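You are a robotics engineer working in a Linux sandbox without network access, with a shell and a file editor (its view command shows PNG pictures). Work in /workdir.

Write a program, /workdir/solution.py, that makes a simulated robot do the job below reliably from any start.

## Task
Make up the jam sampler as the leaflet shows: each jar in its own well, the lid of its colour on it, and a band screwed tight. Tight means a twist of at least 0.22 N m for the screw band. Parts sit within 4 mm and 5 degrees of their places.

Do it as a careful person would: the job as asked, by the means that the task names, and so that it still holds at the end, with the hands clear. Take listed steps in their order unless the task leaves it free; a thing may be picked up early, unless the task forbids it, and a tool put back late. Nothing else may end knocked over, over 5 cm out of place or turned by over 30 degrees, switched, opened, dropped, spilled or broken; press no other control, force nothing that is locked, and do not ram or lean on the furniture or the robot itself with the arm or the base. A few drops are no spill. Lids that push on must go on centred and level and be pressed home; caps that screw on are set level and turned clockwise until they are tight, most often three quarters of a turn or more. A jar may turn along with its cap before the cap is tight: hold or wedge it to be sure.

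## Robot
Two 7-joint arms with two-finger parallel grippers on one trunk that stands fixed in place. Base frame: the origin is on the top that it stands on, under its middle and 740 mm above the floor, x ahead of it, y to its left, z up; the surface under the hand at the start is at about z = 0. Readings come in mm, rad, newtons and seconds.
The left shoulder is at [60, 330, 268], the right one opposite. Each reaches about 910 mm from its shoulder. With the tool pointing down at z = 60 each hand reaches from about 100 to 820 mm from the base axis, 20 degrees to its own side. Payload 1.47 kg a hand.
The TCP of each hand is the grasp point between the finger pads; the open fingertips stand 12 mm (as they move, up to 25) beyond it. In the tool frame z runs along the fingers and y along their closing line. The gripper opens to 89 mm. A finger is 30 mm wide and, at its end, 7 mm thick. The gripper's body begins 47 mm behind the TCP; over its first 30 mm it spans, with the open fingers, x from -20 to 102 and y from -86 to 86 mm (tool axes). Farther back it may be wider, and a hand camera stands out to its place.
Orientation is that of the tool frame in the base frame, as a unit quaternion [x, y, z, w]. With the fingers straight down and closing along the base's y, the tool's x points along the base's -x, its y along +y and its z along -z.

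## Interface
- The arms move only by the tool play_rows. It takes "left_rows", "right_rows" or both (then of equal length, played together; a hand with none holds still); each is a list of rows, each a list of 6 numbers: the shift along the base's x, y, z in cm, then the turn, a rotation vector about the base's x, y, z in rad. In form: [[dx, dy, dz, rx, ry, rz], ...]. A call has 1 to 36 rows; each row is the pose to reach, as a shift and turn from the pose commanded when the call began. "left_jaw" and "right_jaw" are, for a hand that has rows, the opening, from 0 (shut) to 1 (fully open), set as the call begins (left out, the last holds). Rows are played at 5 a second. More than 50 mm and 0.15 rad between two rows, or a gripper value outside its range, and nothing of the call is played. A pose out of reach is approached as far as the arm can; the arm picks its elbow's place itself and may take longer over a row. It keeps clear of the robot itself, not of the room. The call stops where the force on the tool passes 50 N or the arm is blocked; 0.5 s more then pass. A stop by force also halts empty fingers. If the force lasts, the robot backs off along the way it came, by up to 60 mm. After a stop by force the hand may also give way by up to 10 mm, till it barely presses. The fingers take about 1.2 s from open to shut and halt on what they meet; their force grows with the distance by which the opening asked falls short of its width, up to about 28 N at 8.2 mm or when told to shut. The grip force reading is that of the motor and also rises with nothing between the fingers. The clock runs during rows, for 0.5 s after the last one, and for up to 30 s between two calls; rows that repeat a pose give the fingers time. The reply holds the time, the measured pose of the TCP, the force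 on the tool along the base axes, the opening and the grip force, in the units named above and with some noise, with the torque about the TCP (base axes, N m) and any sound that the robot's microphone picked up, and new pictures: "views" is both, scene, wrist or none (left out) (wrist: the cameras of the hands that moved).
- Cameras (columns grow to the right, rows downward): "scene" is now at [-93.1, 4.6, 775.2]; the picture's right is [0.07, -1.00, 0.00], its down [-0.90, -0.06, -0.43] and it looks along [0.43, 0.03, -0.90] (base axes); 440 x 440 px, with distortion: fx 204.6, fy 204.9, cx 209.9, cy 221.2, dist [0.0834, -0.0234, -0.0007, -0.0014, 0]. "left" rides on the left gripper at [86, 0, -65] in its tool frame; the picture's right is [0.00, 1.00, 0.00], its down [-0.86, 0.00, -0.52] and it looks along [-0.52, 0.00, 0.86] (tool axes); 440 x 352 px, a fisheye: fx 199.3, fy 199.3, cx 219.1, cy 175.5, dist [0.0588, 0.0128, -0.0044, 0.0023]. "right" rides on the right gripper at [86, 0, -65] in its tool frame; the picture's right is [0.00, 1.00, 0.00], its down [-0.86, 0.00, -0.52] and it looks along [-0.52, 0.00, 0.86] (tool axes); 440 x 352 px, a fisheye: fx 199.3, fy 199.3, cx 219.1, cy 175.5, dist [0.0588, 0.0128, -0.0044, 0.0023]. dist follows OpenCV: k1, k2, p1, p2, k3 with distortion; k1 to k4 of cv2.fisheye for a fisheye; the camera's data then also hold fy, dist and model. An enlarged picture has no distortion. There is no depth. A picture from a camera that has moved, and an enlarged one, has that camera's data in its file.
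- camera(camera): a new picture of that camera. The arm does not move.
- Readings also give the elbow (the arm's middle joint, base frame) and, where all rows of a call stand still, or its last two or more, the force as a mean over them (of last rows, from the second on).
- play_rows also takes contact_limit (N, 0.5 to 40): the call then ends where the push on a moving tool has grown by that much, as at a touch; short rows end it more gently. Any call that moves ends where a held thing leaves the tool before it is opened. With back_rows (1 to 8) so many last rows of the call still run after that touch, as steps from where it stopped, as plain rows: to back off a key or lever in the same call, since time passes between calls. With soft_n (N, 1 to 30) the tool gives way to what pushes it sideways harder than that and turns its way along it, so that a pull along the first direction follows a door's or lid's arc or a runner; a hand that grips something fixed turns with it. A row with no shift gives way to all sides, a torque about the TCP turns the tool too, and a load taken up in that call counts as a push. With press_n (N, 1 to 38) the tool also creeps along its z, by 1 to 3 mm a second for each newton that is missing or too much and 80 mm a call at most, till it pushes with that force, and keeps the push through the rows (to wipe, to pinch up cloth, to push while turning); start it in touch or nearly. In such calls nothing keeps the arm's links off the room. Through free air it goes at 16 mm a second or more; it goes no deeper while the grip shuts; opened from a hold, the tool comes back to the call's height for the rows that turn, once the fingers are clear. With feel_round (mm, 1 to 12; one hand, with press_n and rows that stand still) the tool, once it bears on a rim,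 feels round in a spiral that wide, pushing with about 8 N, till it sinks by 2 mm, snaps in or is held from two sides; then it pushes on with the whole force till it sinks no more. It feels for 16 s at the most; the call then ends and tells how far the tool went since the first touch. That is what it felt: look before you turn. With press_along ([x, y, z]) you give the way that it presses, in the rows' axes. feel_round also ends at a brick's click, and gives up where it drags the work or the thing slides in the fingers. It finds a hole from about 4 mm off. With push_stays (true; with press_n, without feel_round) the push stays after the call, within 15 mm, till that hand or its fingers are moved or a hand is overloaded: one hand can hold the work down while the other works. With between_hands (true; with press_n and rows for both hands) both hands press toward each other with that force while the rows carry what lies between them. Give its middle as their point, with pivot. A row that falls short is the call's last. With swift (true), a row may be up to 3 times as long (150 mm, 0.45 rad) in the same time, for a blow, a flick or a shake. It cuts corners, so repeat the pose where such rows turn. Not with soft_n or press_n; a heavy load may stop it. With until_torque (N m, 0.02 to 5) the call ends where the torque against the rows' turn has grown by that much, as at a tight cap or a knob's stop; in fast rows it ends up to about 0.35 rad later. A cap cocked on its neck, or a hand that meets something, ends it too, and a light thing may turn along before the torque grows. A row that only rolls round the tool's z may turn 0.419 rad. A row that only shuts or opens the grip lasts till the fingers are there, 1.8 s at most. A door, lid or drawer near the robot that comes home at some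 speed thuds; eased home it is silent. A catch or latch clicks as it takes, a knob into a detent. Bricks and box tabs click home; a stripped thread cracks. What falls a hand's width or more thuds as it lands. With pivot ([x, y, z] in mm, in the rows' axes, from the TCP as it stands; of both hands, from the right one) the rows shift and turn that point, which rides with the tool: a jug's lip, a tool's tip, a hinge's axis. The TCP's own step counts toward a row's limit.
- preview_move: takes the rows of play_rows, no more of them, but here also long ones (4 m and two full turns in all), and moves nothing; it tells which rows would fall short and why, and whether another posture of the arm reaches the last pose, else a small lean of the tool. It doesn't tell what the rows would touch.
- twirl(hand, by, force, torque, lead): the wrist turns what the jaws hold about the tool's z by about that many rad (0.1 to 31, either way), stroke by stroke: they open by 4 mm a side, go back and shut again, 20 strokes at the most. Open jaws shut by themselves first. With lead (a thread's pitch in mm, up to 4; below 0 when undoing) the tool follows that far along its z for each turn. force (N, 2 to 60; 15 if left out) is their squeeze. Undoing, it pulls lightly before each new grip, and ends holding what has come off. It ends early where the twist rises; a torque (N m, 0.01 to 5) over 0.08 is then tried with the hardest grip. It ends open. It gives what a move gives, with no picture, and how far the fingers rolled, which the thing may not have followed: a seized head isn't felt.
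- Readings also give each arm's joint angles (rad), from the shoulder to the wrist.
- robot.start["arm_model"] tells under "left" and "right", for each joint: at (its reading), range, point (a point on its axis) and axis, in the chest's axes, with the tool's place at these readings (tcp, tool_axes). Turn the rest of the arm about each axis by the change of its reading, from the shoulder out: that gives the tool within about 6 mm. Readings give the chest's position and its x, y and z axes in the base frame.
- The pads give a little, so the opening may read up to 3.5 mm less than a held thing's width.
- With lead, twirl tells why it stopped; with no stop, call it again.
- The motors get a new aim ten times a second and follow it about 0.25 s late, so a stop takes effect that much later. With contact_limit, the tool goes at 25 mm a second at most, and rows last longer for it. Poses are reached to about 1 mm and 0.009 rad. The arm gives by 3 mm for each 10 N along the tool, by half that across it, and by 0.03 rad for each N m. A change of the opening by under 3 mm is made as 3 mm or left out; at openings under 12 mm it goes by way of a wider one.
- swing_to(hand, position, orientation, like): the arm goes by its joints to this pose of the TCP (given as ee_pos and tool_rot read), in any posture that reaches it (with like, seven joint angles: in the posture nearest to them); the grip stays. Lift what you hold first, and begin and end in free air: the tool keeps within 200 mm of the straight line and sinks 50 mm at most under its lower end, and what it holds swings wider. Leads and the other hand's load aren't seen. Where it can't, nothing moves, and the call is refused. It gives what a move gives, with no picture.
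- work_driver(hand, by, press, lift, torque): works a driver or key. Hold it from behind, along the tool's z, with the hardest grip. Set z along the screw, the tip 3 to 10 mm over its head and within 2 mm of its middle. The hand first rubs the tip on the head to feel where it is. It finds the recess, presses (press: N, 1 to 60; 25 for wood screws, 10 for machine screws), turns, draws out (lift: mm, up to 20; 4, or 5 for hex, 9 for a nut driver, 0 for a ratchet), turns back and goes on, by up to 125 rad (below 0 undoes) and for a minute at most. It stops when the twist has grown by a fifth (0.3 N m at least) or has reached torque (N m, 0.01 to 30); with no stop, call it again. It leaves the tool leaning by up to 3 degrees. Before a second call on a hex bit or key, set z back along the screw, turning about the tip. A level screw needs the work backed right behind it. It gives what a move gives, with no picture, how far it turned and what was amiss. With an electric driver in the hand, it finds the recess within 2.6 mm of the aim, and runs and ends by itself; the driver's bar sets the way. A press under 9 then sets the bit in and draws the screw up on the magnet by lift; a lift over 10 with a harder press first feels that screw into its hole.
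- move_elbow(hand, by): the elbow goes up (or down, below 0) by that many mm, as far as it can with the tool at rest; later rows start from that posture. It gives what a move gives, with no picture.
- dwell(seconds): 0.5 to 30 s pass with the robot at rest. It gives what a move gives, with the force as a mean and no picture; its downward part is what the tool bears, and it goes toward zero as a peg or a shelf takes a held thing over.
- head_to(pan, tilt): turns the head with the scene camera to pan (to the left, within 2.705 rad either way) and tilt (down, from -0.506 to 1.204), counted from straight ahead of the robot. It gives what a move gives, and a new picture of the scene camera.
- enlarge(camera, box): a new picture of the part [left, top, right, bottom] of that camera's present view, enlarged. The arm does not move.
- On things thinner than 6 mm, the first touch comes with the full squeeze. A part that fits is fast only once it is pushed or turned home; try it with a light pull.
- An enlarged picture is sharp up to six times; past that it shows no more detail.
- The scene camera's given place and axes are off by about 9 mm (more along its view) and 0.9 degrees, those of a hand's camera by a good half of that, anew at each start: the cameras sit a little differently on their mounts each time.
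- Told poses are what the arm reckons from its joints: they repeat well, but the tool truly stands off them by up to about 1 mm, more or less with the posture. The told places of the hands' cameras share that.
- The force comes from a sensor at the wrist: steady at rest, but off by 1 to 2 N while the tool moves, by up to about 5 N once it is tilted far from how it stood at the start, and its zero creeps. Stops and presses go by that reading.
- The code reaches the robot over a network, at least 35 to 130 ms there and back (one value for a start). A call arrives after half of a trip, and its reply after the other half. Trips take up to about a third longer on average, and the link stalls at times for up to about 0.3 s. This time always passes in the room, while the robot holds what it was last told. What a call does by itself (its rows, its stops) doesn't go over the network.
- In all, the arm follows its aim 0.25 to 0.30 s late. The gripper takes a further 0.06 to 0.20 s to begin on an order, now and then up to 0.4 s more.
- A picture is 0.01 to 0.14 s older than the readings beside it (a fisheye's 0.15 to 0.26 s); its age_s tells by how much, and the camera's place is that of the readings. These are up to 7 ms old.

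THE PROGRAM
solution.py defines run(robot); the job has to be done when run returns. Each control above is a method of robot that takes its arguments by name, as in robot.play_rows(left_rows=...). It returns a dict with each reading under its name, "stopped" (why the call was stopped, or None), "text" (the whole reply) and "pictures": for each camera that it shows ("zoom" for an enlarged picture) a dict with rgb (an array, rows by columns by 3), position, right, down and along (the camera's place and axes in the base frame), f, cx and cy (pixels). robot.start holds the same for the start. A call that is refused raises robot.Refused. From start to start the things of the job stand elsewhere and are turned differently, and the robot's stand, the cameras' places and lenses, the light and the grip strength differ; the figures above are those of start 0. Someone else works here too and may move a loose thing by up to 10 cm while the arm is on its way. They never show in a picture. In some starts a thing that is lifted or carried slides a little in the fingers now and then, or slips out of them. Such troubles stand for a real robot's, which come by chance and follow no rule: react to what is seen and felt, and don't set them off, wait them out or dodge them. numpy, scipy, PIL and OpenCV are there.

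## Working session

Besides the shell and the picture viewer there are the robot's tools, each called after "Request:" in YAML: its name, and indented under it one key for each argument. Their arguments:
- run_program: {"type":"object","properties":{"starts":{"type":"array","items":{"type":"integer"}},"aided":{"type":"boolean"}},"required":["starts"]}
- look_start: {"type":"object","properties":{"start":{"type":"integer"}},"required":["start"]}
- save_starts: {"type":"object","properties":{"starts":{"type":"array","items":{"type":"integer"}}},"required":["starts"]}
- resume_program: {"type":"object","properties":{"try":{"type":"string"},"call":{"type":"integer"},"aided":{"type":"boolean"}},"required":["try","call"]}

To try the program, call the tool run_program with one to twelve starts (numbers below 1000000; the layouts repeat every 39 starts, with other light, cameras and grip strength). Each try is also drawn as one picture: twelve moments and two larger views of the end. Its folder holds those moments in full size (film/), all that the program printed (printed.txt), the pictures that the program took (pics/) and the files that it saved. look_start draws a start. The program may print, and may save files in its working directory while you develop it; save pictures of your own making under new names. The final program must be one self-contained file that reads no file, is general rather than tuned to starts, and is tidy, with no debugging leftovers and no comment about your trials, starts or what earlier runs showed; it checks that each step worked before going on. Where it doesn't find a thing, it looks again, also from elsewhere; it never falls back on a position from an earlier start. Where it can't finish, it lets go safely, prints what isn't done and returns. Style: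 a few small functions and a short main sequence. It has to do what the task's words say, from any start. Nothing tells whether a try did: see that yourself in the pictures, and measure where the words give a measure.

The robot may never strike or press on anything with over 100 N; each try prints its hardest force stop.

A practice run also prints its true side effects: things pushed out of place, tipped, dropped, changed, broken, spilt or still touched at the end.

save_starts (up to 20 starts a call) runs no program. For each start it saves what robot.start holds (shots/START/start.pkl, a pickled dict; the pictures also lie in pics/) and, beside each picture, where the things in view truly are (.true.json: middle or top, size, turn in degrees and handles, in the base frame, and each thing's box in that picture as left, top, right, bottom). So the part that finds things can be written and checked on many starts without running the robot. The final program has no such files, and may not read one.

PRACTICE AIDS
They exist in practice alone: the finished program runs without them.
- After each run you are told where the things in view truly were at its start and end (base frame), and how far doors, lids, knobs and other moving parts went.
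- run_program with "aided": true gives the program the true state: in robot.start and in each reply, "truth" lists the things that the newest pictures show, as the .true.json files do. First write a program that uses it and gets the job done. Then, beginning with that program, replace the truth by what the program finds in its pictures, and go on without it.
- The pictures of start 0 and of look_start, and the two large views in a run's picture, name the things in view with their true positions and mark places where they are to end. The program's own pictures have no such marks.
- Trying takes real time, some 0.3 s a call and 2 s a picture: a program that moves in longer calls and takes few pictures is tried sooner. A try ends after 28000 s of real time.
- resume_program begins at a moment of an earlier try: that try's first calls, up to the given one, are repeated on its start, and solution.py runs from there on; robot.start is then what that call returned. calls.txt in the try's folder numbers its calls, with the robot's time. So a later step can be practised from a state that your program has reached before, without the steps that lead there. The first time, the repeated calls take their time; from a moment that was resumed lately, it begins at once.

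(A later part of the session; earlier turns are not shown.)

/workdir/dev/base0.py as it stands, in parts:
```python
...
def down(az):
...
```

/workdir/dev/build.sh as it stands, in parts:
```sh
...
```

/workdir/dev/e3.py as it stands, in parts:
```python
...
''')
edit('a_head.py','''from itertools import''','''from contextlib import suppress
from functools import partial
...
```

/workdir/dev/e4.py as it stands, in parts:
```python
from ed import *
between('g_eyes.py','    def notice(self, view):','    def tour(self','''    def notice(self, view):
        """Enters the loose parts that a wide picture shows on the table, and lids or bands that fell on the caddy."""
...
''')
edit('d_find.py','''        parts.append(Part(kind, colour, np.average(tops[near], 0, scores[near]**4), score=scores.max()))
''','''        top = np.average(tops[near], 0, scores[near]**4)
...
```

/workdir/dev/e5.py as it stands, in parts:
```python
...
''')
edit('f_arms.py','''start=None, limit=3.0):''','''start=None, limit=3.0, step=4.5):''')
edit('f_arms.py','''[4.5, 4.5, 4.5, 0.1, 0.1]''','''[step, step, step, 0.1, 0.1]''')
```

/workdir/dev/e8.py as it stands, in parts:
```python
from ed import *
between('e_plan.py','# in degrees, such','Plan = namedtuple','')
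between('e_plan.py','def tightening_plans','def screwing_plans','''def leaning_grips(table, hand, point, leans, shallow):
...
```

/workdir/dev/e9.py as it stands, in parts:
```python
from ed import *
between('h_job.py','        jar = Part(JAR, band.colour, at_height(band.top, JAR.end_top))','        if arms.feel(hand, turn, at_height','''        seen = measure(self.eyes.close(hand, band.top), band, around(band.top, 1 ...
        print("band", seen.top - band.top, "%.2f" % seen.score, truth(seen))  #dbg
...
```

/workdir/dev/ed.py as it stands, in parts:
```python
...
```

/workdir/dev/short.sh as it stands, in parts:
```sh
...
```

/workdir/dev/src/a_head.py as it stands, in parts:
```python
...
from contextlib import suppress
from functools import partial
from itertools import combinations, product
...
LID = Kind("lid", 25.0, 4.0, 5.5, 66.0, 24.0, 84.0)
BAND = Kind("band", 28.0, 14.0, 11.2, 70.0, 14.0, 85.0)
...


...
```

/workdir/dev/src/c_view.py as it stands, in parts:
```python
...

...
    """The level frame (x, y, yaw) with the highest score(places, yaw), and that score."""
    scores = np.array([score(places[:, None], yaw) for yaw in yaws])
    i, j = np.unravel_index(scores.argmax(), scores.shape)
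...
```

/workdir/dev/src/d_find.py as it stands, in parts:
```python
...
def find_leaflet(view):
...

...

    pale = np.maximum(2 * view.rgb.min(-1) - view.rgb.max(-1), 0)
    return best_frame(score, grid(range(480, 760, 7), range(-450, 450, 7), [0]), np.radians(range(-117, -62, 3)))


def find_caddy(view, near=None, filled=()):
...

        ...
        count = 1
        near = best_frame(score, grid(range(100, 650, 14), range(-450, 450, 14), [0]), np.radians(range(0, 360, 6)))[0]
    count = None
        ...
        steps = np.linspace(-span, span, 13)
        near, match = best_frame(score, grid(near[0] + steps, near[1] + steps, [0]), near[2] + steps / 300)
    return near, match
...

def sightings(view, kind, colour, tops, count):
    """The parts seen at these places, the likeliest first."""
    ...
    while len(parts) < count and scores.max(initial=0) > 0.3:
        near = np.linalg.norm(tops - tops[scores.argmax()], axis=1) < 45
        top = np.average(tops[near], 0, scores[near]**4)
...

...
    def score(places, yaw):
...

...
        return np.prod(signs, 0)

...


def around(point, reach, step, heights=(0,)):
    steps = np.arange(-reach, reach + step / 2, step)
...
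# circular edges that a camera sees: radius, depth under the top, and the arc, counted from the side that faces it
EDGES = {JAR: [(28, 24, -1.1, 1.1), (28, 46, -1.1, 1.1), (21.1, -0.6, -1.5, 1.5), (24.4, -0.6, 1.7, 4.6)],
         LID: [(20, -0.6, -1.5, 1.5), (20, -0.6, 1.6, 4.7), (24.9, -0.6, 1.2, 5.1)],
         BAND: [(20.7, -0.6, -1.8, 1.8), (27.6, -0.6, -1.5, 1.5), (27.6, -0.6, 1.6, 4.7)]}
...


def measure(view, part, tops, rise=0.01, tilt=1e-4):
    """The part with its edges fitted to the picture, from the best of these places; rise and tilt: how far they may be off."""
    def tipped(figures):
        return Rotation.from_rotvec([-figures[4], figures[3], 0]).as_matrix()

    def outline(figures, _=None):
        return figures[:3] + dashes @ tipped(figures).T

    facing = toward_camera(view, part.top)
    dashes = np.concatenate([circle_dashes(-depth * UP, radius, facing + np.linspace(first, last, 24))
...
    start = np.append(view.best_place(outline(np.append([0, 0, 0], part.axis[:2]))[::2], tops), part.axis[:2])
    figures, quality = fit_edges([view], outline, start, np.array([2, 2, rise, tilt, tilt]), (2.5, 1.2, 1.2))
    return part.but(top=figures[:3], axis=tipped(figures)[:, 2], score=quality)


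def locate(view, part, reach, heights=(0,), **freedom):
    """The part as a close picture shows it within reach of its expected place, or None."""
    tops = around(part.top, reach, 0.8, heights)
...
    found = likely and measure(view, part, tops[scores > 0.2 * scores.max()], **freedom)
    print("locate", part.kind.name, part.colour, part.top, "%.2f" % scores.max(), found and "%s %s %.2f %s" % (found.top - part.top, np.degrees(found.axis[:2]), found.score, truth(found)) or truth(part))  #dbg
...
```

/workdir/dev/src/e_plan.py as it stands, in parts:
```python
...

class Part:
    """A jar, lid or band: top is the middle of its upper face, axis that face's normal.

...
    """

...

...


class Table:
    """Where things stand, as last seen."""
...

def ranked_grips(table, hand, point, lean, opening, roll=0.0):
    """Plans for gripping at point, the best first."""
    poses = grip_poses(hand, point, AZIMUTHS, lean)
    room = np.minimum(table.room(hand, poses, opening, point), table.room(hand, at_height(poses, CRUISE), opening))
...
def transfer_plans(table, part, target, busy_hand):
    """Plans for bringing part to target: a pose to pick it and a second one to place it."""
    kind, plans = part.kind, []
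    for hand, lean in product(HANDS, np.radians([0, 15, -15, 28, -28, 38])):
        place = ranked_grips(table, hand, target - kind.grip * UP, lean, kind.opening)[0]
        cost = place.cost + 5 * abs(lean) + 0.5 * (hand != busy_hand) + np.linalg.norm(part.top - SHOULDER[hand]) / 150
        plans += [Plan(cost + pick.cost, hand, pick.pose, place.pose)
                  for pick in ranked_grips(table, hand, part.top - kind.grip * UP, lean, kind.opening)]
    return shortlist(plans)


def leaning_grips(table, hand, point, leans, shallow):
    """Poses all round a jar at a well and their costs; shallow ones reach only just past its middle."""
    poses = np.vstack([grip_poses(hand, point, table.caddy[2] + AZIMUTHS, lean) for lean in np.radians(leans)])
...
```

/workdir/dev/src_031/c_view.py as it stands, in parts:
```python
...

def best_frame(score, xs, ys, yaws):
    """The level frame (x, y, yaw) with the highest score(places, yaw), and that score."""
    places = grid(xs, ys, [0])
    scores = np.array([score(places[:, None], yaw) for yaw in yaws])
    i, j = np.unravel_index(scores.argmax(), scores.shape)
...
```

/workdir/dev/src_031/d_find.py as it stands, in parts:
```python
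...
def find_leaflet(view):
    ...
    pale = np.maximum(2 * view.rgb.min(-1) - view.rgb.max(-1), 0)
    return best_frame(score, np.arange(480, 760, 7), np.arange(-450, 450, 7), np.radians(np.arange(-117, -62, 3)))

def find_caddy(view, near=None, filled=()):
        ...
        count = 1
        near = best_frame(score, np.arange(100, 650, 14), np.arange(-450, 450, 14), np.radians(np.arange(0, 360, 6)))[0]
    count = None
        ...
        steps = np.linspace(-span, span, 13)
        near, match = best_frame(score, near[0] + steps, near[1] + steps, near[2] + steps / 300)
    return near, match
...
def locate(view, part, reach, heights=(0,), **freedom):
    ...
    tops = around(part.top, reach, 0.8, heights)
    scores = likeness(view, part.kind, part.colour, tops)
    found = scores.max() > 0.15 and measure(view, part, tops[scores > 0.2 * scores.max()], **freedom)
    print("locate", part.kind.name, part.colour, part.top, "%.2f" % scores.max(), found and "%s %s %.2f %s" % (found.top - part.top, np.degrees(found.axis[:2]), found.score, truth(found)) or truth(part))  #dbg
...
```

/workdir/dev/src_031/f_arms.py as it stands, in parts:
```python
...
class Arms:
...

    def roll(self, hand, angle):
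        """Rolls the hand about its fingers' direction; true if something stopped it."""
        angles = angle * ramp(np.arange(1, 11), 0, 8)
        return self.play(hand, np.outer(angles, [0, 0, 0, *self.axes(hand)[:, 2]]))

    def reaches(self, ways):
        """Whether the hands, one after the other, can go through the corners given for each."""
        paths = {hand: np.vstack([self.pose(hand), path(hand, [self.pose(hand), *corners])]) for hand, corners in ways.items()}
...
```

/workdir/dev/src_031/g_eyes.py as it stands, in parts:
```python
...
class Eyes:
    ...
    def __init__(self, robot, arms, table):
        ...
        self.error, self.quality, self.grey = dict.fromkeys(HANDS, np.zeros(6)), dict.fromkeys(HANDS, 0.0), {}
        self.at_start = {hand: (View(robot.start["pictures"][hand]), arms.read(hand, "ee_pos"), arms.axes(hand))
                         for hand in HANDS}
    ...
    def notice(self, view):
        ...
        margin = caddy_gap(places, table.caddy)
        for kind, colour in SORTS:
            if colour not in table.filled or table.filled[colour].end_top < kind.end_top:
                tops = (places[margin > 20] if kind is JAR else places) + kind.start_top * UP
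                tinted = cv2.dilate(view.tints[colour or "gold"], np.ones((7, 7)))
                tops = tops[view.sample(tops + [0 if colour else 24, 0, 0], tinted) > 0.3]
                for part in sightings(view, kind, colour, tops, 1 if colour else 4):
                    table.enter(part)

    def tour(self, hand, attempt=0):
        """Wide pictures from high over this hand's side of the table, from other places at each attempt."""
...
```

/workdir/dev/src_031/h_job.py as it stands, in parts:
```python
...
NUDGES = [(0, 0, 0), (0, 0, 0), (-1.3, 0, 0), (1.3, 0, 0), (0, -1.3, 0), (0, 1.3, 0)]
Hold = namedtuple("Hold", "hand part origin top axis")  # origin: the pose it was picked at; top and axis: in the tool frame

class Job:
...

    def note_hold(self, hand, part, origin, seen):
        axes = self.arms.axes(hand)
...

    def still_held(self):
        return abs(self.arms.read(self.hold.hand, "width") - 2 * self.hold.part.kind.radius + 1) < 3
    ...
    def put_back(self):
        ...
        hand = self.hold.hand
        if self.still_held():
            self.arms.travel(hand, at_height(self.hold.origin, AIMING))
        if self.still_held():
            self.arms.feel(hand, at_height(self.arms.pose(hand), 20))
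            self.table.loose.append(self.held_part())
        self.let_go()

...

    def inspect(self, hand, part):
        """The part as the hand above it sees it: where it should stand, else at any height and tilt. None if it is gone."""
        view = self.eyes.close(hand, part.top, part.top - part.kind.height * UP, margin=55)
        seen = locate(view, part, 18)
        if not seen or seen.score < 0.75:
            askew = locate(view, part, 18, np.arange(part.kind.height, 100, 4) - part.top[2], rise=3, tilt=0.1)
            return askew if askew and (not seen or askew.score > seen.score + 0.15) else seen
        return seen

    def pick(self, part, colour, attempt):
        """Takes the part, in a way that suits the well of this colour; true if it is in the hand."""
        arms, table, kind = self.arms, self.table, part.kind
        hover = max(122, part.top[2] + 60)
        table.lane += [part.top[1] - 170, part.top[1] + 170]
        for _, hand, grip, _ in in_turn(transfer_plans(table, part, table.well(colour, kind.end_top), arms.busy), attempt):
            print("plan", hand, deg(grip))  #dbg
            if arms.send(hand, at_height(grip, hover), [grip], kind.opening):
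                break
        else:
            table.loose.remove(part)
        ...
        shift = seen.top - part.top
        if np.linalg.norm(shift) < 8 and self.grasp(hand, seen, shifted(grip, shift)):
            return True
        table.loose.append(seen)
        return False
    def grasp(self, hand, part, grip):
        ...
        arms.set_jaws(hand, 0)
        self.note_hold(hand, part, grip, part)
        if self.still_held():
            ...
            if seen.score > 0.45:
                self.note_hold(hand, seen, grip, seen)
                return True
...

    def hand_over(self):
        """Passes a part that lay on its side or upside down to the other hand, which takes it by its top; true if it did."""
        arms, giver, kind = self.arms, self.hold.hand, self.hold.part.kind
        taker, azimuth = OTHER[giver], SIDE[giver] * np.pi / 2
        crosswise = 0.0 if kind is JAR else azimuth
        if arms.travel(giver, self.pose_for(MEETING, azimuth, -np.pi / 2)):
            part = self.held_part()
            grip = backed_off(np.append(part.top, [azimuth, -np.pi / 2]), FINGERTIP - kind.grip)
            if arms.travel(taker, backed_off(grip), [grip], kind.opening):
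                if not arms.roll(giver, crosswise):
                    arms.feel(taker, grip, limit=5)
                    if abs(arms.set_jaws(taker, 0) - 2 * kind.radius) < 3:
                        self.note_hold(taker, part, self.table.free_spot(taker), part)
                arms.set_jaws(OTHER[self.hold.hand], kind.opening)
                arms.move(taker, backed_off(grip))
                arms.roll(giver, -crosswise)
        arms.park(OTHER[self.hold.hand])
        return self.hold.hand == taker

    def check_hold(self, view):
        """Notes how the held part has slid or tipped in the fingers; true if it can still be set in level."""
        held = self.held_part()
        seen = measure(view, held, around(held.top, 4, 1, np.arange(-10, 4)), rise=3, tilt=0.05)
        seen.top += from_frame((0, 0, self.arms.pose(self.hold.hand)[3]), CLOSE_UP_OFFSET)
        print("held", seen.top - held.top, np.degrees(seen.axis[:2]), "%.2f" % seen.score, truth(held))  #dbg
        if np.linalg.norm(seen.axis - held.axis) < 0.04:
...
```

View /workdir/view/a.png

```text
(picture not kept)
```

```bash
cd /workdir/dev; cat > e1.py <<'E'
from ed import *
# best_frame takes places
edit('c_view.py','''def best_frame(score, xs, ys, yaws):
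    """The level frame (x, y, yaw) with the highest score(places, yaw), and that score."""
    places = grid(xs, ys, [0])
''','''def best_frame(score, places, yaws):
    """The level frame (x, y, yaw) with the highest score(places, yaw), and that score."""
''')
edit('d_find.py','best_frame(score, np.arange(480, 760, 7), np.arange(-450, 450, 7), np.radians(np.arange(-117, -62, 3)))','best_frame(score, grid(range(480, 760, 7), range(-450, 450, 7), [0]), np.radians(range(-117, -62, 3)))')
edit('d_find.py','best_frame(score, np.arange(100, 650, 14), np.arange(-450, 450, 14), np.radians(np.arange(0, 360, 6)))[0]','best_frame(score, grid(range(100, 650, 14), range(-450, 450, 14), [0]), np.radians(range(0, 360, 6)))[0]')
edit('d_find.py','best_frame(score, near[0] + steps, near[1] + steps, near[2] + steps / 300)','best_frame(score, grid(near[0] + steps, near[1] + steps, [0]), near[2] + steps / 300)')
edit('d_find.py','''def around(point''','''def find_toppled(view, colour, places, yaws):
    """The likeliest jar that lies on its side with its middle over one of these places."""
    def score(places, yaw):
        def share(tint, lengths, angles, radius=28):
            x, angle = grid(lengths, angles).T
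            points = np.column_stack([x, radius * np.sin(angle), 28 + radius * np.cos(angle)])
            return view.sample(places + from_frame((0, 0, yaw), points), soft[tint]).mean(1)

        back = np.linspace(-0.9, 0.9, 5)
        signs = [share(colour, (-31, -23, -15), back), share(colour, [15], back), 1 - share(colour, [31], back, 24),
                 ramp(share("pale", (-7, 0, 7), back) - share("pale", (-15, 15), back), 0, 1.2),
                 1 - share(colour, (-28, -18, 15), (-1.5, 1.5), 36)]
        return np.prod(signs, 0)

    blur = 2 * view.picture["f"] / view.origin[2]
    soft = {tint: cv2.GaussianBlur(view.tints[tint], (0, 0), blur) for tint in (colour, "pale")}
    frame, match = best_frame(score, places, yaws)
    return Part(JAR, colour, from_frame(frame, [35 - TOPPLED_GRIP, 0, 50]), heading(frame[2]), match, fallen=True)


def around(point''')
between('d_find.py','EDGES = {','def locate','''EDGES = {JAR: [(28, 24, -1.1, 1.1), (28, 46, -1.1, 1.1), (21.1, -0.6, -1.5, 1.5), (24.4, -0.6, 1.7, 4.6)],
         LID: [(20, -0.6, -1.5, 1.5), (20, -0.6, 1.6, 4.7), (24.9, -0.6, 1.2, 5.1)],
         BAND: [(20.7, -0.6, -1.8, 1.8), (27.6, -0.6, -1.5, 1.5), (27.6, -0.6, 1.6, 4.7)]}
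UNDERSIDE_EDGES = {LID: [(24.7, 0, -1.5, 1.5), (24.7, 0, 1.6, 4.7)],
                   BAND: [(20.7, 12.5, 1.2, 5.1), (25.8, -0.6, 2, 4.3), (27.6, -0.6, -1.5, 1.5), (27.6, -0.6, 1.6, 4.7)]}


def measure(view, part, tops, rise=0.01, tilt=1e-4):
    """The part with its edges fitted to the picture, from the best of these places; rise and tilt: how far they may be off."""
    def tipped(figures):
        return Rotation.from_rotvec([-figures[4], figures[3], 0]).as_matrix()

    def outline(figures, _=None):
        return figures[:3] + dashes @ tipped(figures).T

    facing = toward_camera(view, part.top)
    dashes = np.concatenate([circle_dashes(-depth * UP, radius, facing + np.linspace(first, last, 24))
                             for radius, depth, first, last in (UNDERSIDE_EDGES if part.fallen else EDGES)[part.kind]])
    start = np.append(view.best_place(outline(np.append([0, 0, 0], part.axis[:2]))[::2], tops), part.axis[:2])
    figures, quality = fit_edges([view], outline, start, np.array([2, 2, rise, tilt, tilt]), (2.5, 1.2, 1.2))
    return replace(part, top=figures[:3], axis=tipped(figures)[:, 2], score=quality)


''')
edit('d_find.py','''    scores = likeness(view, part.kind, part.colour, tops)
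    found = scores.max() > 0.15 and measure''','''    scores = likeness(view, part.kind, "gold" if part.fallen and part.kind is LID else part.colour, tops)
    likely = scores.max() > (0.02 if part.kind is JAR else 0.15)
    found = likely and measure''')
edit('a_head.py','from functools','from dataclasses import dataclass, field, replace\nfrom functools')
edit('a_head.py','''14.0, 85.0)
''','''14.0, 85.0)
TOPPLED_GRIP = 54.0  # a jar that lies on its side is taken this far from its mouth
''')
between('e_plan.py','class Part:','class Table','''class Part:
    """A jar, lid or band: top is the middle of its upper face, axis that face's normal.

    A fallen lid or band lies upside down. A fallen jar lies on its side: top is over the place to take it, axis points to its mouth.
    """

    def __init__(self, kind, colour, top, axis=UP, score=0.0, fallen=False):
        self.kind, self.colour, self.top = kind, colour, np.array(top, float)
        self.axis, self.score, self.fallen = axis, score, fallen

    def but(self, **changes):
        return Part(**{**vars(self), **changes})


''')
edit('a_head.py','from dataclasses import dataclass, field, replace\n','')
edit('d_find.py','replace(part, top=','part.but(top=')
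E
python3 e1.py; cd ..; cat > dev/t13.py <<'E'
exec(open('/workdir/dev/env.py').read())
import builtins
def V(p): return View(p,*p['cal']) if p.get('cal') else View(p)
NAME={v:k for k,v in FL.items()}
for r in ('031_start48','031_start50','031_start52'):
    L=rd(r); axes={}
    for p in L:
        if p['tag'].startswith('fallen jar'): axes[p['tag'].split()[2]]=np.array(p['tag'].split()[6:9],float)
    for col in axes:
        s=''; w=''
        for p in L:
            if not(p['tag'].startswith('fallen jar '+col) or p['tag']=='survey'): continue
            x=[x for x in p['truth'] if x['name'].startswith(NAME[col])]
            if not x: continue
            c=np.array(x[0]['centre']); v=V(p); t0=time.time()
            if 'dist' in p:
                places=around(at_height(v.origin,0),1.4*v.origin[2],6)
                places=places[v.sample(places+40*UP,cv2.dilate(v.tints[col],np.ones((21,21))))>0.3]
                if not len(places) or np.abs(c-v.origin)[:2].max()>1.4*v.origin[2]: continue
                f=find_toppled(v,col,places,AZIMUTHS[::2])
                pl=around(at_height(c,70),70,3); up=likeness(v,JAR,col,pl).max()
            else: f=find_toppled(v,col,around(at_height(c,0)+[5,-4,0],18,2),np.radians(range(0,360,5))); up=None
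            m=f.top+19*f.axis-c; d=to_frame((0,0,np.arctan2(axes[col][1],axes[col][0])),m)
            ang=np.degrees(wrap(np.arctan2(f.axis[1],f.axis[0])-np.arctan2(axes[col][1],axes[col][0])))
            t=' [%.2f %.0f %.0f %.0f°%s]'%(f.score,d[0],d[1],ang,'' if up is None else ' u%.2f'%up)
            if up is None: s+=t
            else: w+=t
        print(r[-2:],col,s,'\n      ',w)
E
time python3 dev/t13.py
```

```text
48 red  [0.25 1 -5 -6°] [0.22 1 -3 4°] [0.36 1 -3 4°] [0.45 0 1 -1°] 
        [0.35 4 3 -1° u0.01] [0.02 39 -1 159° u0.18] [0.14 5 -6 -1° u0.71] [0.19 1 -15 -1° u0.00] [0.12 1 -11 -21° u0.02] [0.14 1 12 19° u0.00] [0.03 -32 -8 -21° u0.01] [0.02 -359 74 99° u0.00]
48 purple  [0.20 2 -5 -0°] [0.16 1 -6 -5°] [0.09 3 -3 -5°] [0.24 1 1 -0°] 
        [0.10 2 3 -0° u0.00] [0.00 836 80 -0° u0.00] [0.07 2 -8 -0° u0.00] [0.10 -3 -24 -20° u0.00] [0.02 -409 198 -20° u0.00] [0.01 -393 222 180° u0.00] [0.02 -415 206 -20° u0.01] [0.02 -411 213 80° u0.00]
48 orange  [0.40 -0 2 6°] [0.32 -1 0 1°] [0.30 1 -0 1°] [0.31 0 -2 1°] 
        [0.20 -1 -2 1° u0.05] [0.07 -8 -31 -19° u0.00] [0.04 66 136 -139° u0.00] [0.10 -4 15 21° u0.00] [0.26 -2 6 1° u0.01] [0.11 -3 25 21° u0.00] [0.06 110 176 161° u0.00]
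48 green  [0.51 2 -3 4°] [0.49 1 -1 -1°] [0.39 2 1 -1°] [0.47 1 4 -1°] 
        [0.33 1 6 9° u0.02] [0.00 -15 34 109° u0.00] [0.11 6 12 -11° u0.15] [0.06 37 -2 -171° u0.55] [0.22 2 -18 9° u0.02] [0.37 2 -9 -11° u0.00] [0.23 3 -21 9° u0.00] [0.01 -174 -175 -31° u0.00]
50 red  [0.35 -0 5 5°] [0.28 -0 7 5°] [0.18 -0 5 5°] [0.20 0 -1 0°] 
        [0.18 -1 -7 -10° u0.02] [0.01 -167 406 150° u0.00] [0.01 -20 -7 -110° u0.00] [0.07 -4 23 10° u0.00] [0.15 1 11 -10° u0.01] [0.13 -2 -3 10° u0.51] [0.11 1 7 -10° u0.29] [0.02 342 -2 -110° u0.00]
50 purple  [0.12 -0 -8 -10°] [0.16 1 -18 -0°] [0.28 1 -2 -0°] [0.17 1 -2 -0°] 
        [0.15 4 2 -0° u0.00] [0.01 9 -24 -120° u0.08] [0.09 3 -7 -0° u0.00] [0.02 -1 -12 -20° u0.00] [0.02 -240 435 -0° u0.00] [0.01 -1 29 20° u0.02] [0.02 -61 -8 -40° u0.02] [0.02 -232 440 -100° u0.00]
50 orange  [0.47 0 -6 -0°] [0.21 1 0 5°] [0.22 -0 -4 -0°] [0.47 0 -6 -5°] 
        [0.18 1 -6 -10° u0.03] [0.04 0 -27 -150° u0.06] [0.24 -2 -10 10° u0.06] [0.13 -2 -11 -10° u0.05] [0.04 242 438 -70° u0.00] [0.28 7 17 -10° u0.02] [0.03 244 451 -70° u0.00] [0.04 256 446 -70° u0.00]
50 green  [0.36 -1 4 5°] [0.39 -1 4 5°] [0.47 -1 2 -0°] [0.34 -1 -8 5°] 
        [0.27 -2 -9 -0° u0.01] [0.13 -5 -30 -0° u0.00] [0.03 -11 -25 -20° u0.01] [0.04 -5 -8 -20° u0.00] [0.36 -3 1 -0° u0.00] [0.06 -18 49 40° u0.01] [0.04 -1 10 20° u0.00] [0.30 -2 3 -0° u0.00]
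52 red  
       
52 purple  
       
52 orange  
       
52 green  
       
real	0m18.827s
user	0m17.307s
sys	0m0.509s
```

```bash
cd /workdir/dev; cat > e2.py <<'E'
from ed import *
between('d_find.py','def find_toppled','def around(','''def find_toppled(view, colour, places, yaws):
    """The likeliest jar that lies on its side with its middle over one of these places."""
    def score(places, yaw):
        def share(tint, lengths, angles, radius=28):
            x, angle = grid(lengths, angles).T
            points = np.stack(np.broadcast_arrays(x, radius * np.sin(facing + angle), 28 + radius * np.cos(facing + angle)), -1)
            return view.sample(places + from_frame((0, 0, yaw), points), soft[tint]).mean(1)

        facing = np.arctan2((view.origin - places) @ heading(yaw + np.pi / 2), view.origin[2] - 28)
        front = np.linspace(-1, 1, 5)
        signs = [ramp(share(colour, (-30, -23, -16), front), 0, 0.9), ramp(share(colour, [16], front), 0, 0.9),
                 ramp(share("pale", (-7, 7), front) - share("pale", (-15, 15), front), 0, 1),
                 ramp(share("pale", [31], front, 24) - share("pale", [-31], front), -0.2, 0.4),
                 1 - share(colour, (-28, -18, 15), (-1.5, 1.5), 34)]
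        return np.sqrt(np.prod(signs, 0).clip(0))

    blur = 1.5 * view.picture["f"] / view.origin[2]
    soft = {tint: cv2.GaussianBlur(view.tints[tint], (0, 0), blur) for tint in (colour, "pale")}
    frame, match = best_frame(score, places, yaws)
    return Part(JAR, colour, from_frame(frame, [35 - TOPPLED_GRIP, 0, 50]), heading(frame[2]), match, fallen=True)


''')
E
python3 e2.py; cd ..; sed -i "s/,'031_start52'):/):/" dev/t13.py; time python3 dev/t13.py; python3 - <<'E'
exec(open('/workdir/dev/env.py').read())
L=rd('031_start52'); print([(p['n'],len(p['truth'] or [])) for p in L][::4])
E
```

```text
48 red  [0.74 0 1 4°] [0.75 1 3 -1°] [0.84 0 1 -6°] [0.87 -0 -1 -1°] 
        [0.71 3 -3 -1° u0.01] [0.18 45 -2 179° u0.18] [0.44 5 -6 -1° u0.71] [0.61 2 -9 -1° u0.00] [0.38 3 1 -1° u0.02] [0.37 1 12 19° u0.00] [0.16 -30 4 19° u0.01] [0.15 -347 72 19° u0.00]
48 purple  [0.58 -0 4 5°] [0.53 1 1 5°] [0.41 3 2 -0°] [0.61 1 -2 -0°] 
        [0.34 -1 -2 -0° u0.00] [0.01 156 -558 160° u0.00] [0.37 -0 -0 -0° u0.00] [0.32 -2 -10 -0° u0.00] [0.11 -409 198 140° u0.00] [0.09 -412 226 -140° u0.00] [0.11 -405 235 -0° u0.01] [0.15 -419 211 -100° u0.00]
48 orange  [0.82 -2 -2 1°] [0.75 -0 2 6°] [0.69 -1 0 6°] [0.76 -1 0 1°] 
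        [0.65 -1 -2 1° u0.05] [0.28 -4 -1 1° u0.00] [0.24 72 134 41° u0.00] [0.40 -2 2 1° u0.00] [0.60 -0 -7 1° u0.01] [0.43 0 -2 1° u0.00] [0.29 114 206 -79° u0.00]
48 green  [0.97 0 2 -1°] [0.84 1 -1 -1°] [0.84 0 2 -1°] [0.83 1 -1 4°] 
        [0.67 1 6 9° u0.02] [0.07 -34 38 -111° u0.00] [0.35 8 3 9° u0.15] [0.26 37 -2 169° u0.55] [0.58 -2 -1 9° u0.02] [0.66 -0 -0 9° u0.00] [0.57 -1 -5 9° u0.00] [0.12 -168 -164 -11° u0.00]
50 red  [0.82 -2 -3 -5°] [0.74 -2 -3 -5°] [0.62 -2 -1 -5°] [0.62 -0 3 5°] 
        [0.52 -1 5 10° u0.02] [0.06 -179 400 170° u0.00] [0.09 -9 17 -70° u0.00] [0.32 2 5 10° u0.00] [0.41 1 5 -10° u0.01] [0.38 -2 -3 10° u0.51] [0.32 1 7 -10° u0.29] [0.12 348 -7 -110° u0.00]
50 purple  [0.47 -1 -1 -0°] [0.50 -1 -1 -0°] [0.72 1 -2 -0°] [0.49 1 1 -5°] 
        [0.49 -1 -1 -0° u0.00] [0.11 -7 -14 -120° u0.08] [0.36 -0 -2 -0° u0.00] [0.15 0 -4 -0° u0.00] [0.14 -245 470 20° u0.00] [0.12 1 8 -0° u0.02] [0.14 -36 -19 -0° u0.02] [0.11 -227 453 -0° u0.00]
50 orange  [0.73 -1 2 10°] [0.62 -1 -0 5°] [0.65 -1 -2 -5°] [0.73 -0 -4 -0°] 
        [0.54 1 -6 -10° u0.03] [0.14 -3 -9 10° u0.06] [0.60 -3 -4 10° u0.06] [0.47 -4 0 10° u0.05] [0.21 260 478 -10° u0.00] [0.56 3 4 -10° u0.02] [0.20 259 472 -30° u0.00] [0.21 287 481 -10° u0.00]
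50 green  [0.71 -3 0 -0°] [0.77 -1 0 -0°] [0.83 -1 2 5°] [0.76 -3 2 5°] 
        [0.72 -2 -3 -0° u0.01] [0.40 -5 -6 -0° u0.00] [0.17 -5 -1 -0° u0.01] [0.26 -5 -8 -20° u0.00] [0.81 -3 1 -0° u0.00] [0.24 -6 19 20° u0.01] [0.24 -1 4 20° u0.00] [0.69 -2 -3 -0° u0.00]
[(5, 16), (13, 16), (27, 16), (38, 16), (52, 16), (91, 16), (130, 0), (147, 0), (181, 0), (195, 0), (219, 0), (239, 0), (253, 0), (275, 0), (290, 0), (312, 0), (320, 0), (330, 0)]
real	0m21.103s
user	0m20.826s
sys	0m0.280s
```

```bash
cd /workdir; grep -hE "/-?(89|90)\.[0-9] " runs/031_start48/log.txt runs/031_start50/log.txt | dev/short.sh | cut -c1-130 | awk 'NR%3==1' | head -24
```

```text
 #62 t113 r n22 [369.8 -25.4 230.1] -90/89.8 F [0. -0.1 0.2] w 55.6 q [0.1 -0. 0.1 2.7 1.8 1.5 0.5] 
 #68 t131 l n1 [370.1 11. 230.1] -90/-90.0 F [-1.3 0.6 0.7] w 55.6 q [0.8 -0. -0.6 2.6 1.8 1.4 -2.7] jaw=0.00 
 #112 t218 l n4 [370.2 85.9 230.4] -90/-89.8 F [-1.1 1.2 0.3] w 65.6 q [1.6 -0.9 -1.5 2.7 1.1 0.8 -2.5] jaw=0.74 
 #116 t228 l n1 [369.9 16.7 230.3] -90/-90.0 F [-1.2 0.9 0.7] w 65.6 q [1.9 -1. -1.5 2.6 1.4 0.6 -2.7] jaw=0.74 
 #156 t305 r n26 [369.3 -22.2 228.9] -90/89.9 F [0.2 0.1 0.] w 48.9 q [-0.2 -0. 0.4 2.7 1.8 1.5 0.5] 
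 #162 t323 l n1 [369.5 16.2 228.9] -90/-90.0 F [-2. 1.2 0.8] w 48.9 q [1.3 -0. -1.1 2.7 1.8 1.5 -2.7] jaw=0.00 
 #70 t136 r n4 [369.5 -81.5 230.2] 90/-90.0 F [0.9 0.4 -1.9] w 70.0 q [1.6 -1.2 -1.5 2.8 0.8 0.5 -2.3] jaw=0.79 
 #74 t146 r n1 [370.4 -12.4 229.7] 90/-90.0 F [0.7 0. -2.1] w 69.6 q [1.9 -1.4 -1.5 2.7 1. 0.2 -2.4] jaw=0.79 
 #119 t241 l n4 [371.6 87. 229.6] -90/-89.9 F [0.3 0.9 -2.5] w 65.6 q [1.6 -1.2 -1.5 2.8 0.8 0.5 -2.3] jaw=0.74 
 #123 t252 l n1 [375.6 19.6 230.3] -89/-90.0 F [0.4 0.6 -2.7] w 66.4 q [1.9 -1.4 -1.5 2.7 1. 0.2 -2.4] jaw=0.74 
 #165 t334 l n4 [370.3 87.7 230.1] -90/-89.9 F [0. 0.9 -3.] w 66.4 q [1.4 -0.2 -1.4 2.7 1.5 1.4 -2.6] jaw=0.74 
 #169 t344 l n1 [369.9 17.8 229.2] -90/-90.2 F [0.3 0.6 -2.9] w 66.4 q [1.6 -0. -1.4 2.7 1.8 1.5 -2.7] jaw=0.74 
```

```bash
cd /workdir/dev; cat > e3.py <<'E'
from ed import *
between('f_arms.py','    def roll(','    def reaches(','''    def roll(self, hand, angle):
        """Rolls a level hand about its fingers' direction, to this angle from upright; true if something stopped it."""
        axes = self.axes(hand)
        angles = (angle - np.arctan2(-axes[2, 1], axes[2, 0])) * ramp(np.arange(1, 15), 0, 12)
        return self.play(hand, np.outer(angles, [0, 0, 0, *axes[:, 2]]))

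''')
between('e_plan.py','    def but(self','class Table','''    def but(self, **changes):
        return Part(**{**vars(self), **changes})

    def toppled(self):
        return self.fallen and self.kind is JAR

    def by_proper_top(self):
        """This fallen part with the top and axis of the face that belongs on top."""
        if self.kind is JAR:
            return Part(JAR, self.colour, self.top - 22 * UP + TOPPLED_GRIP * self.axis, self.axis)
        return Part(self.kind, self.colour, self.top - self.kind.height * self.axis, -self.axis)


''')
edit('e_plan.py','''def ranked_grips(table, hand, point, lean, opening, roll=0.0):
    """Plans for gripping at point, the best first."""
    poses = grip_poses(hand, point, AZIMUTHS, lean)''','''def ranked_grips(table, hand, point, lean, opening, roll=0.0, azimuths=AZIMUTHS):
    """Plans for gripping at point, the best first."""
    poses = grip_poses(hand, point, azimuths, lean)''')
between('e_plan.py','    kind, plans = part.kind, []','def leaning_grips','''    kind, plans = part.kind, []
    azimuths = [np.arctan2(-part.axis[1], -part.axis[0])] if part.toppled() else AZIMUTHS
    for hand, lean in product(HANDS, np.radians([0, 15, -15, 28, -28, 38])):
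        place = ranked_grips(table, hand, target - kind.grip * UP, lean, kind.opening)[0]
        cost = place.cost * (not part.fallen) + 5 * abs(lean) + 0.5 * (hand != busy_hand)
        plans += [Plan(cost + pick.cost + np.linalg.norm(part.top - SHOULDER[hand]) / 150, hand, pick.pose, place.pose)
                  for pick in ranked_grips(table, hand, part.top - kind.grip * UP, lean, kind.opening, 0.0, azimuths)]
    return shortlist(plans)


''')
edit('g_eyes.py','''        self.at_start = {''','''        self.sought = None
        self.at_start = {''')
between('g_eyes.py','        for kind, colour in SORTS:','    def tour(','''        for kind, colour in SORTS:
            if colour not in table.filled or table.filled[colour].end_top < kind.end_top:
                possible = places[margin > 20] if kind is JAR else places
                parts = sightings(view, kind, colour, possible + kind.start_top * UP)
                for part in parts + (fallen_sightings(view, kind, colour, possible) if (kind, colour) == self.sought else []):
                    table.enter(part)

''')
between('d_find.py','def sightings(','        near = np','''def tinted(view, tint, points, pixels):
    """For each point, whether the picture shows the tint near it."""
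    return view.sample(points, cv2.dilate(view.tints[tint], np.ones((pixels, pixels)))) > 0.3


def sightings(view, kind, colour, tops):
    """The parts seen with their tops at these places, the likeliest first."""
    tops = tops[tinted(view, colour or "gold", tops + [0 if colour else 24, 0, 0], 7)]
    scores, parts = likeness(view, kind, colour, tops), []
    while len(parts) < (1 if colour else 4) and scores.max(initial=0) > 0.3:
''')
edit('d_find.py','''def around(point''','''def fallen_sightings(view, kind, colour, places):
    """The jar seen on its side, or a lid seen by its plain underside, at one of these places."""
    if kind is LID:
        discs = sightings(view, LID, "gold", places + LID.height * UP)
        return [disc.but(colour=colour, score=0.4 * disc.score, fallen=True) for disc in discs]
    places = places[tinted(view, colour, places + 40 * UP, 21)][::3]
    jars = [find_toppled(view, colour, places, AZIMUTHS[::2])] if len(places) else []
    return [jar for jar in jars if jar.score > 0.3]


def around(point''')
between('h_job.py','    def inspect(','    def pick(','''    def inspect(self, hand, part):
        """The part as the hand above it sees it: as it was seen before, else askew or upside down. None if it is gone."""
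        if part.toppled():
            middle = at_height(part.top + (TOPPLED_GRIP - 35) * part.axis, 0)
            view = self.eyes.close(hand, middle, middle + 56 * UP, margin=65)
            seen = find_toppled(view, part.colour, around(middle, 18, 2), np.radians(range(0, 360, 5)))
            print("toppled", seen.top - part.top, seen.axis, "%.2f" % seen.score)  #dbg
            return seen if seen.score > 0.35 else None
        view = self.eyes.close(hand, part.top, part.top - part.kind.height * UP, margin=55)
        best = locate(view, part, 18)
        if not best or best.score < 0.85:
            for fallen in (False,) if part.kind is JAR else (False, True):
                heights = np.arange(part.kind.height, 100, 4) - part.top[2]
                seen = locate(view, part.but(fallen=fallen), 18, heights, rise=3, tilt=0.1)
                if seen and (not best or seen.score > best.score + 0.12):
                    best = seen
        return best

''')
edit('h_job.py','''        if np.linalg.norm(shift) < 8 and self.grasp(hand, seen, shifted(grip, shift)):
            return True
''','''        as_planned = np.linalg.norm(shift) < 8 and seen.axis @ part.axis > 0.97 and seen.fallen == part.fallen
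        if as_planned and self.grasp(hand, seen, shifted(grip, shift)):
            return not seen.fallen or self.hand_over()
''')
edit('h_job.py','''        if self.still_held():
            seen = measure(self.eyes.close(hand, part.top, part.top - part.kind.height * UP), part, around(part.top, 5, 0.5))
''','''        if self.still_held() and part.toppled():
            self.note_hold(hand, part, grip, part.but(axis=-heading(grip[3])))
            return True
        if self.still_held():
            seen = measure(self.eyes.close(hand, part.top, part.top - part.kind.height * UP), part, around(part.top, 5, 0.5))
''')
between('h_job.py','    def hand_over(','    def check_hold(','''    def hand_over(self):
        """Passes a part that had fallen to the other hand, which takes it by its proper top; true if it did."""
        arms, (giver, _, origin, _, _), kind = self.arms, self.hold, self.hold.part.kind
        self.note_hold(giver, origin, self.held_part().by_proper_top())
        taker, azimuth = OTHER[giver], SIDE[giver] * np.pi / 2
        offer = self.pose_for(MEETING, azimuth, -np.pi / 2)
        apart = shifted(offer, 70 * heading(azimuth))
        take = backed_off(np.append(MEETING, [azimuth, -np.pi / 2]), FINGERTIP - min(kind.grip + 1, 32))
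        if arms.travel(giver, apart, [offer]) and arms.travel(taker, backed_off(take), [take], kind.opening):
            if arms.move(taker, take) and not arms.roll(taker, 0.0 if kind is JAR else azimuth):
                arms.feel(giver, offer, limit=5)
                if abs(arms.set_jaws(taker, 0) - 2 * kind.radius) < 3:
                    self.note_hold(taker, self.table.free_spot(taker), self.held_part())
                    arms.set_jaws(giver, kind.opening)
                else:
                    arms.set_jaws(taker, kind.opening)
                arms.move(giver, apart)
            arms.roll(taker, 0.0)
            arms.move(taker, backed_off(take))
        print("handed", self.hold.hand == taker, truth(self.held_part()))  #dbg
        arms.park(OTHER[self.hold.hand])
        if self.hold.hand == giver:
            self.put_back()
            self.look_around(giver)
        return bool(self.hold)

''')
# note_hold takes one part
between('h_job.py','    def note_hold(','    def still_held','''    def note_hold(self, hand, origin, part):
        axes = self.arms.axes(hand)
        self.hold = Hold(hand, origin, part, (part.top - self.arms.read(hand, "ee_pos")) @ axes, part.axis @ axes)

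    def held_part(self):
        """The held part where the hand has it now."""
        hand, _, part, top, axis = self.hold
        axes = self.arms.axes(hand)
        return part.but(top=self.arms.read(hand, "ee_pos") + axes @ top, axis=axes @ axis, score=0.0)

''')
edit('h_job.py','"hand part origin top axis"','"hand origin part top axis"')
edit('h_job.py','arms, (giver, _, origin, _, _), kind = self.arms, self.hold, self.hold.part.kind\n        self.note_hold(giver, origin,','arms, giver, kind = self.arms, self.hold.hand, self.hold.part.kind\n        self.note_hold(giver, self.hold.origin,')
edit('h_job.py','self.note_hold(hand, part, grip, part)','self.note_hold(hand, grip, part.but(axis=-heading(grip[3])) if part.toppled() else part)')
edit('h_job.py','''            self.note_hold(hand, part, grip, part.but(axis=-heading(grip[3])))
''','')
edit('h_job.py','self.note_hold(hand, seen, grip, seen)','self.note_hold(hand, grip, seen)')
edit('h_job.py','self.note_hold(*self.hold[:3], seen)','self.note_hold(self.hold.hand, self.hold.origin, seen)')
edit('h_job.py','''            self.table.loose.append(self.held_part())
''','''            if self.held_part().axis[2] > 0.9:
                self.table.loose.append(self.held_part())
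''')
edit('h_job.py','''        for attempt in range(8):
            TAG''','''        self.eyes.sought = kind, colour
        for attempt in range(12):
            TAG''')
edit('h_job.py','if attempt == 4 or not','if attempt in (4, 8) or not')
E
python3 e3.py; cat > x_drop.py <<'E'

# practice only: lets go of some parts in mid-carry to try the recovery
DROPS={('jar','red'):1,('jar','orange'):1,('lid','red'):1,('lid','purple'):1,('lid','green'):1,('band','red'):1,('band','purple'):1,('band','orange'):1}
_carry=Job.carry
def _dropping(self,colour,attempt):
    key=(self.hold.part.kind.name,colour); hand=self.hold.hand; arms=self.arms
    if DROPS.get(key):
        DROPS[key]-=1
        rng=np.random.default_rng(int(abs(self.table.caddy[0])*100)+len(colour)+sum(DROPS.values()))
        spot=self.table.free_spot(hand); spot[3]=bearing(hand,spot)+rng.uniform(-2,2)
        jar=key[0]=='jar'
        spot[2]=100 if jar else 160; spot[4]=np.radians(-55 if jar else rng.choice([105,105,0]))+self.pose_for(spot[:3],0)[4]
        ok=arms.travel(hand,spot)
        if not ok: spot[3]=bearing(hand,spot*[1,1,1,1,0])+(0 if jar else 2.2*SIDE[hand]); ok=arms.travel(hand,spot)
        print('DROP',key,ok,deg(spot))
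        if ok:
            arms.set_jaws(hand,80); arms.set_jaws(hand,0); arms.park(hand); arms.travel(hand,at_height(spot*[1,1,1,1,0],AIMING)); return False
    return _carry(self,colour,attempt)
Job.carry=_dropping
Job.screw_on=Job.tighten=lambda self,colour:None
E
cd ..; dev/build.sh dev/x_drop.py; python3 -m pyflakes solution.py 2>/dev/null | head
```

```text
1430 solution.py
```

```bash
cd /workdir/dev; python3 - <<'E'
s=open('x_drop.py').read()
i=s.index("        spot[2]=100"); j=s.index("        print('DROP'")
s=s[:i]+'''        ok=False
        for lean in ([-60,-50] if jar else [[115,105,95,70],[115,105,95,70],[0]][rng.integers(3)]):
            P=np.array([[*spot[:2],60 if jar else 150,a,np.radians(lean)+self.pose_for(spot[:3],0)[4]] for a in AZIMUTHS])
            P[:,3]=bearing(hand,P)+wrap(P[:,3]-bearing(hand,P))
            P=P[self.table.room(hand,P,80)>12]
            for p in rng.permutation(P)[:3]:
                if not ok and arms.travel(hand,p): ok,spot=True,p
'''+s[j:]
open('x_drop.py','w').write(s)
E
cd ..; dev/build.sh dev/x_drop.py
```

```text
1434 solution.py
```

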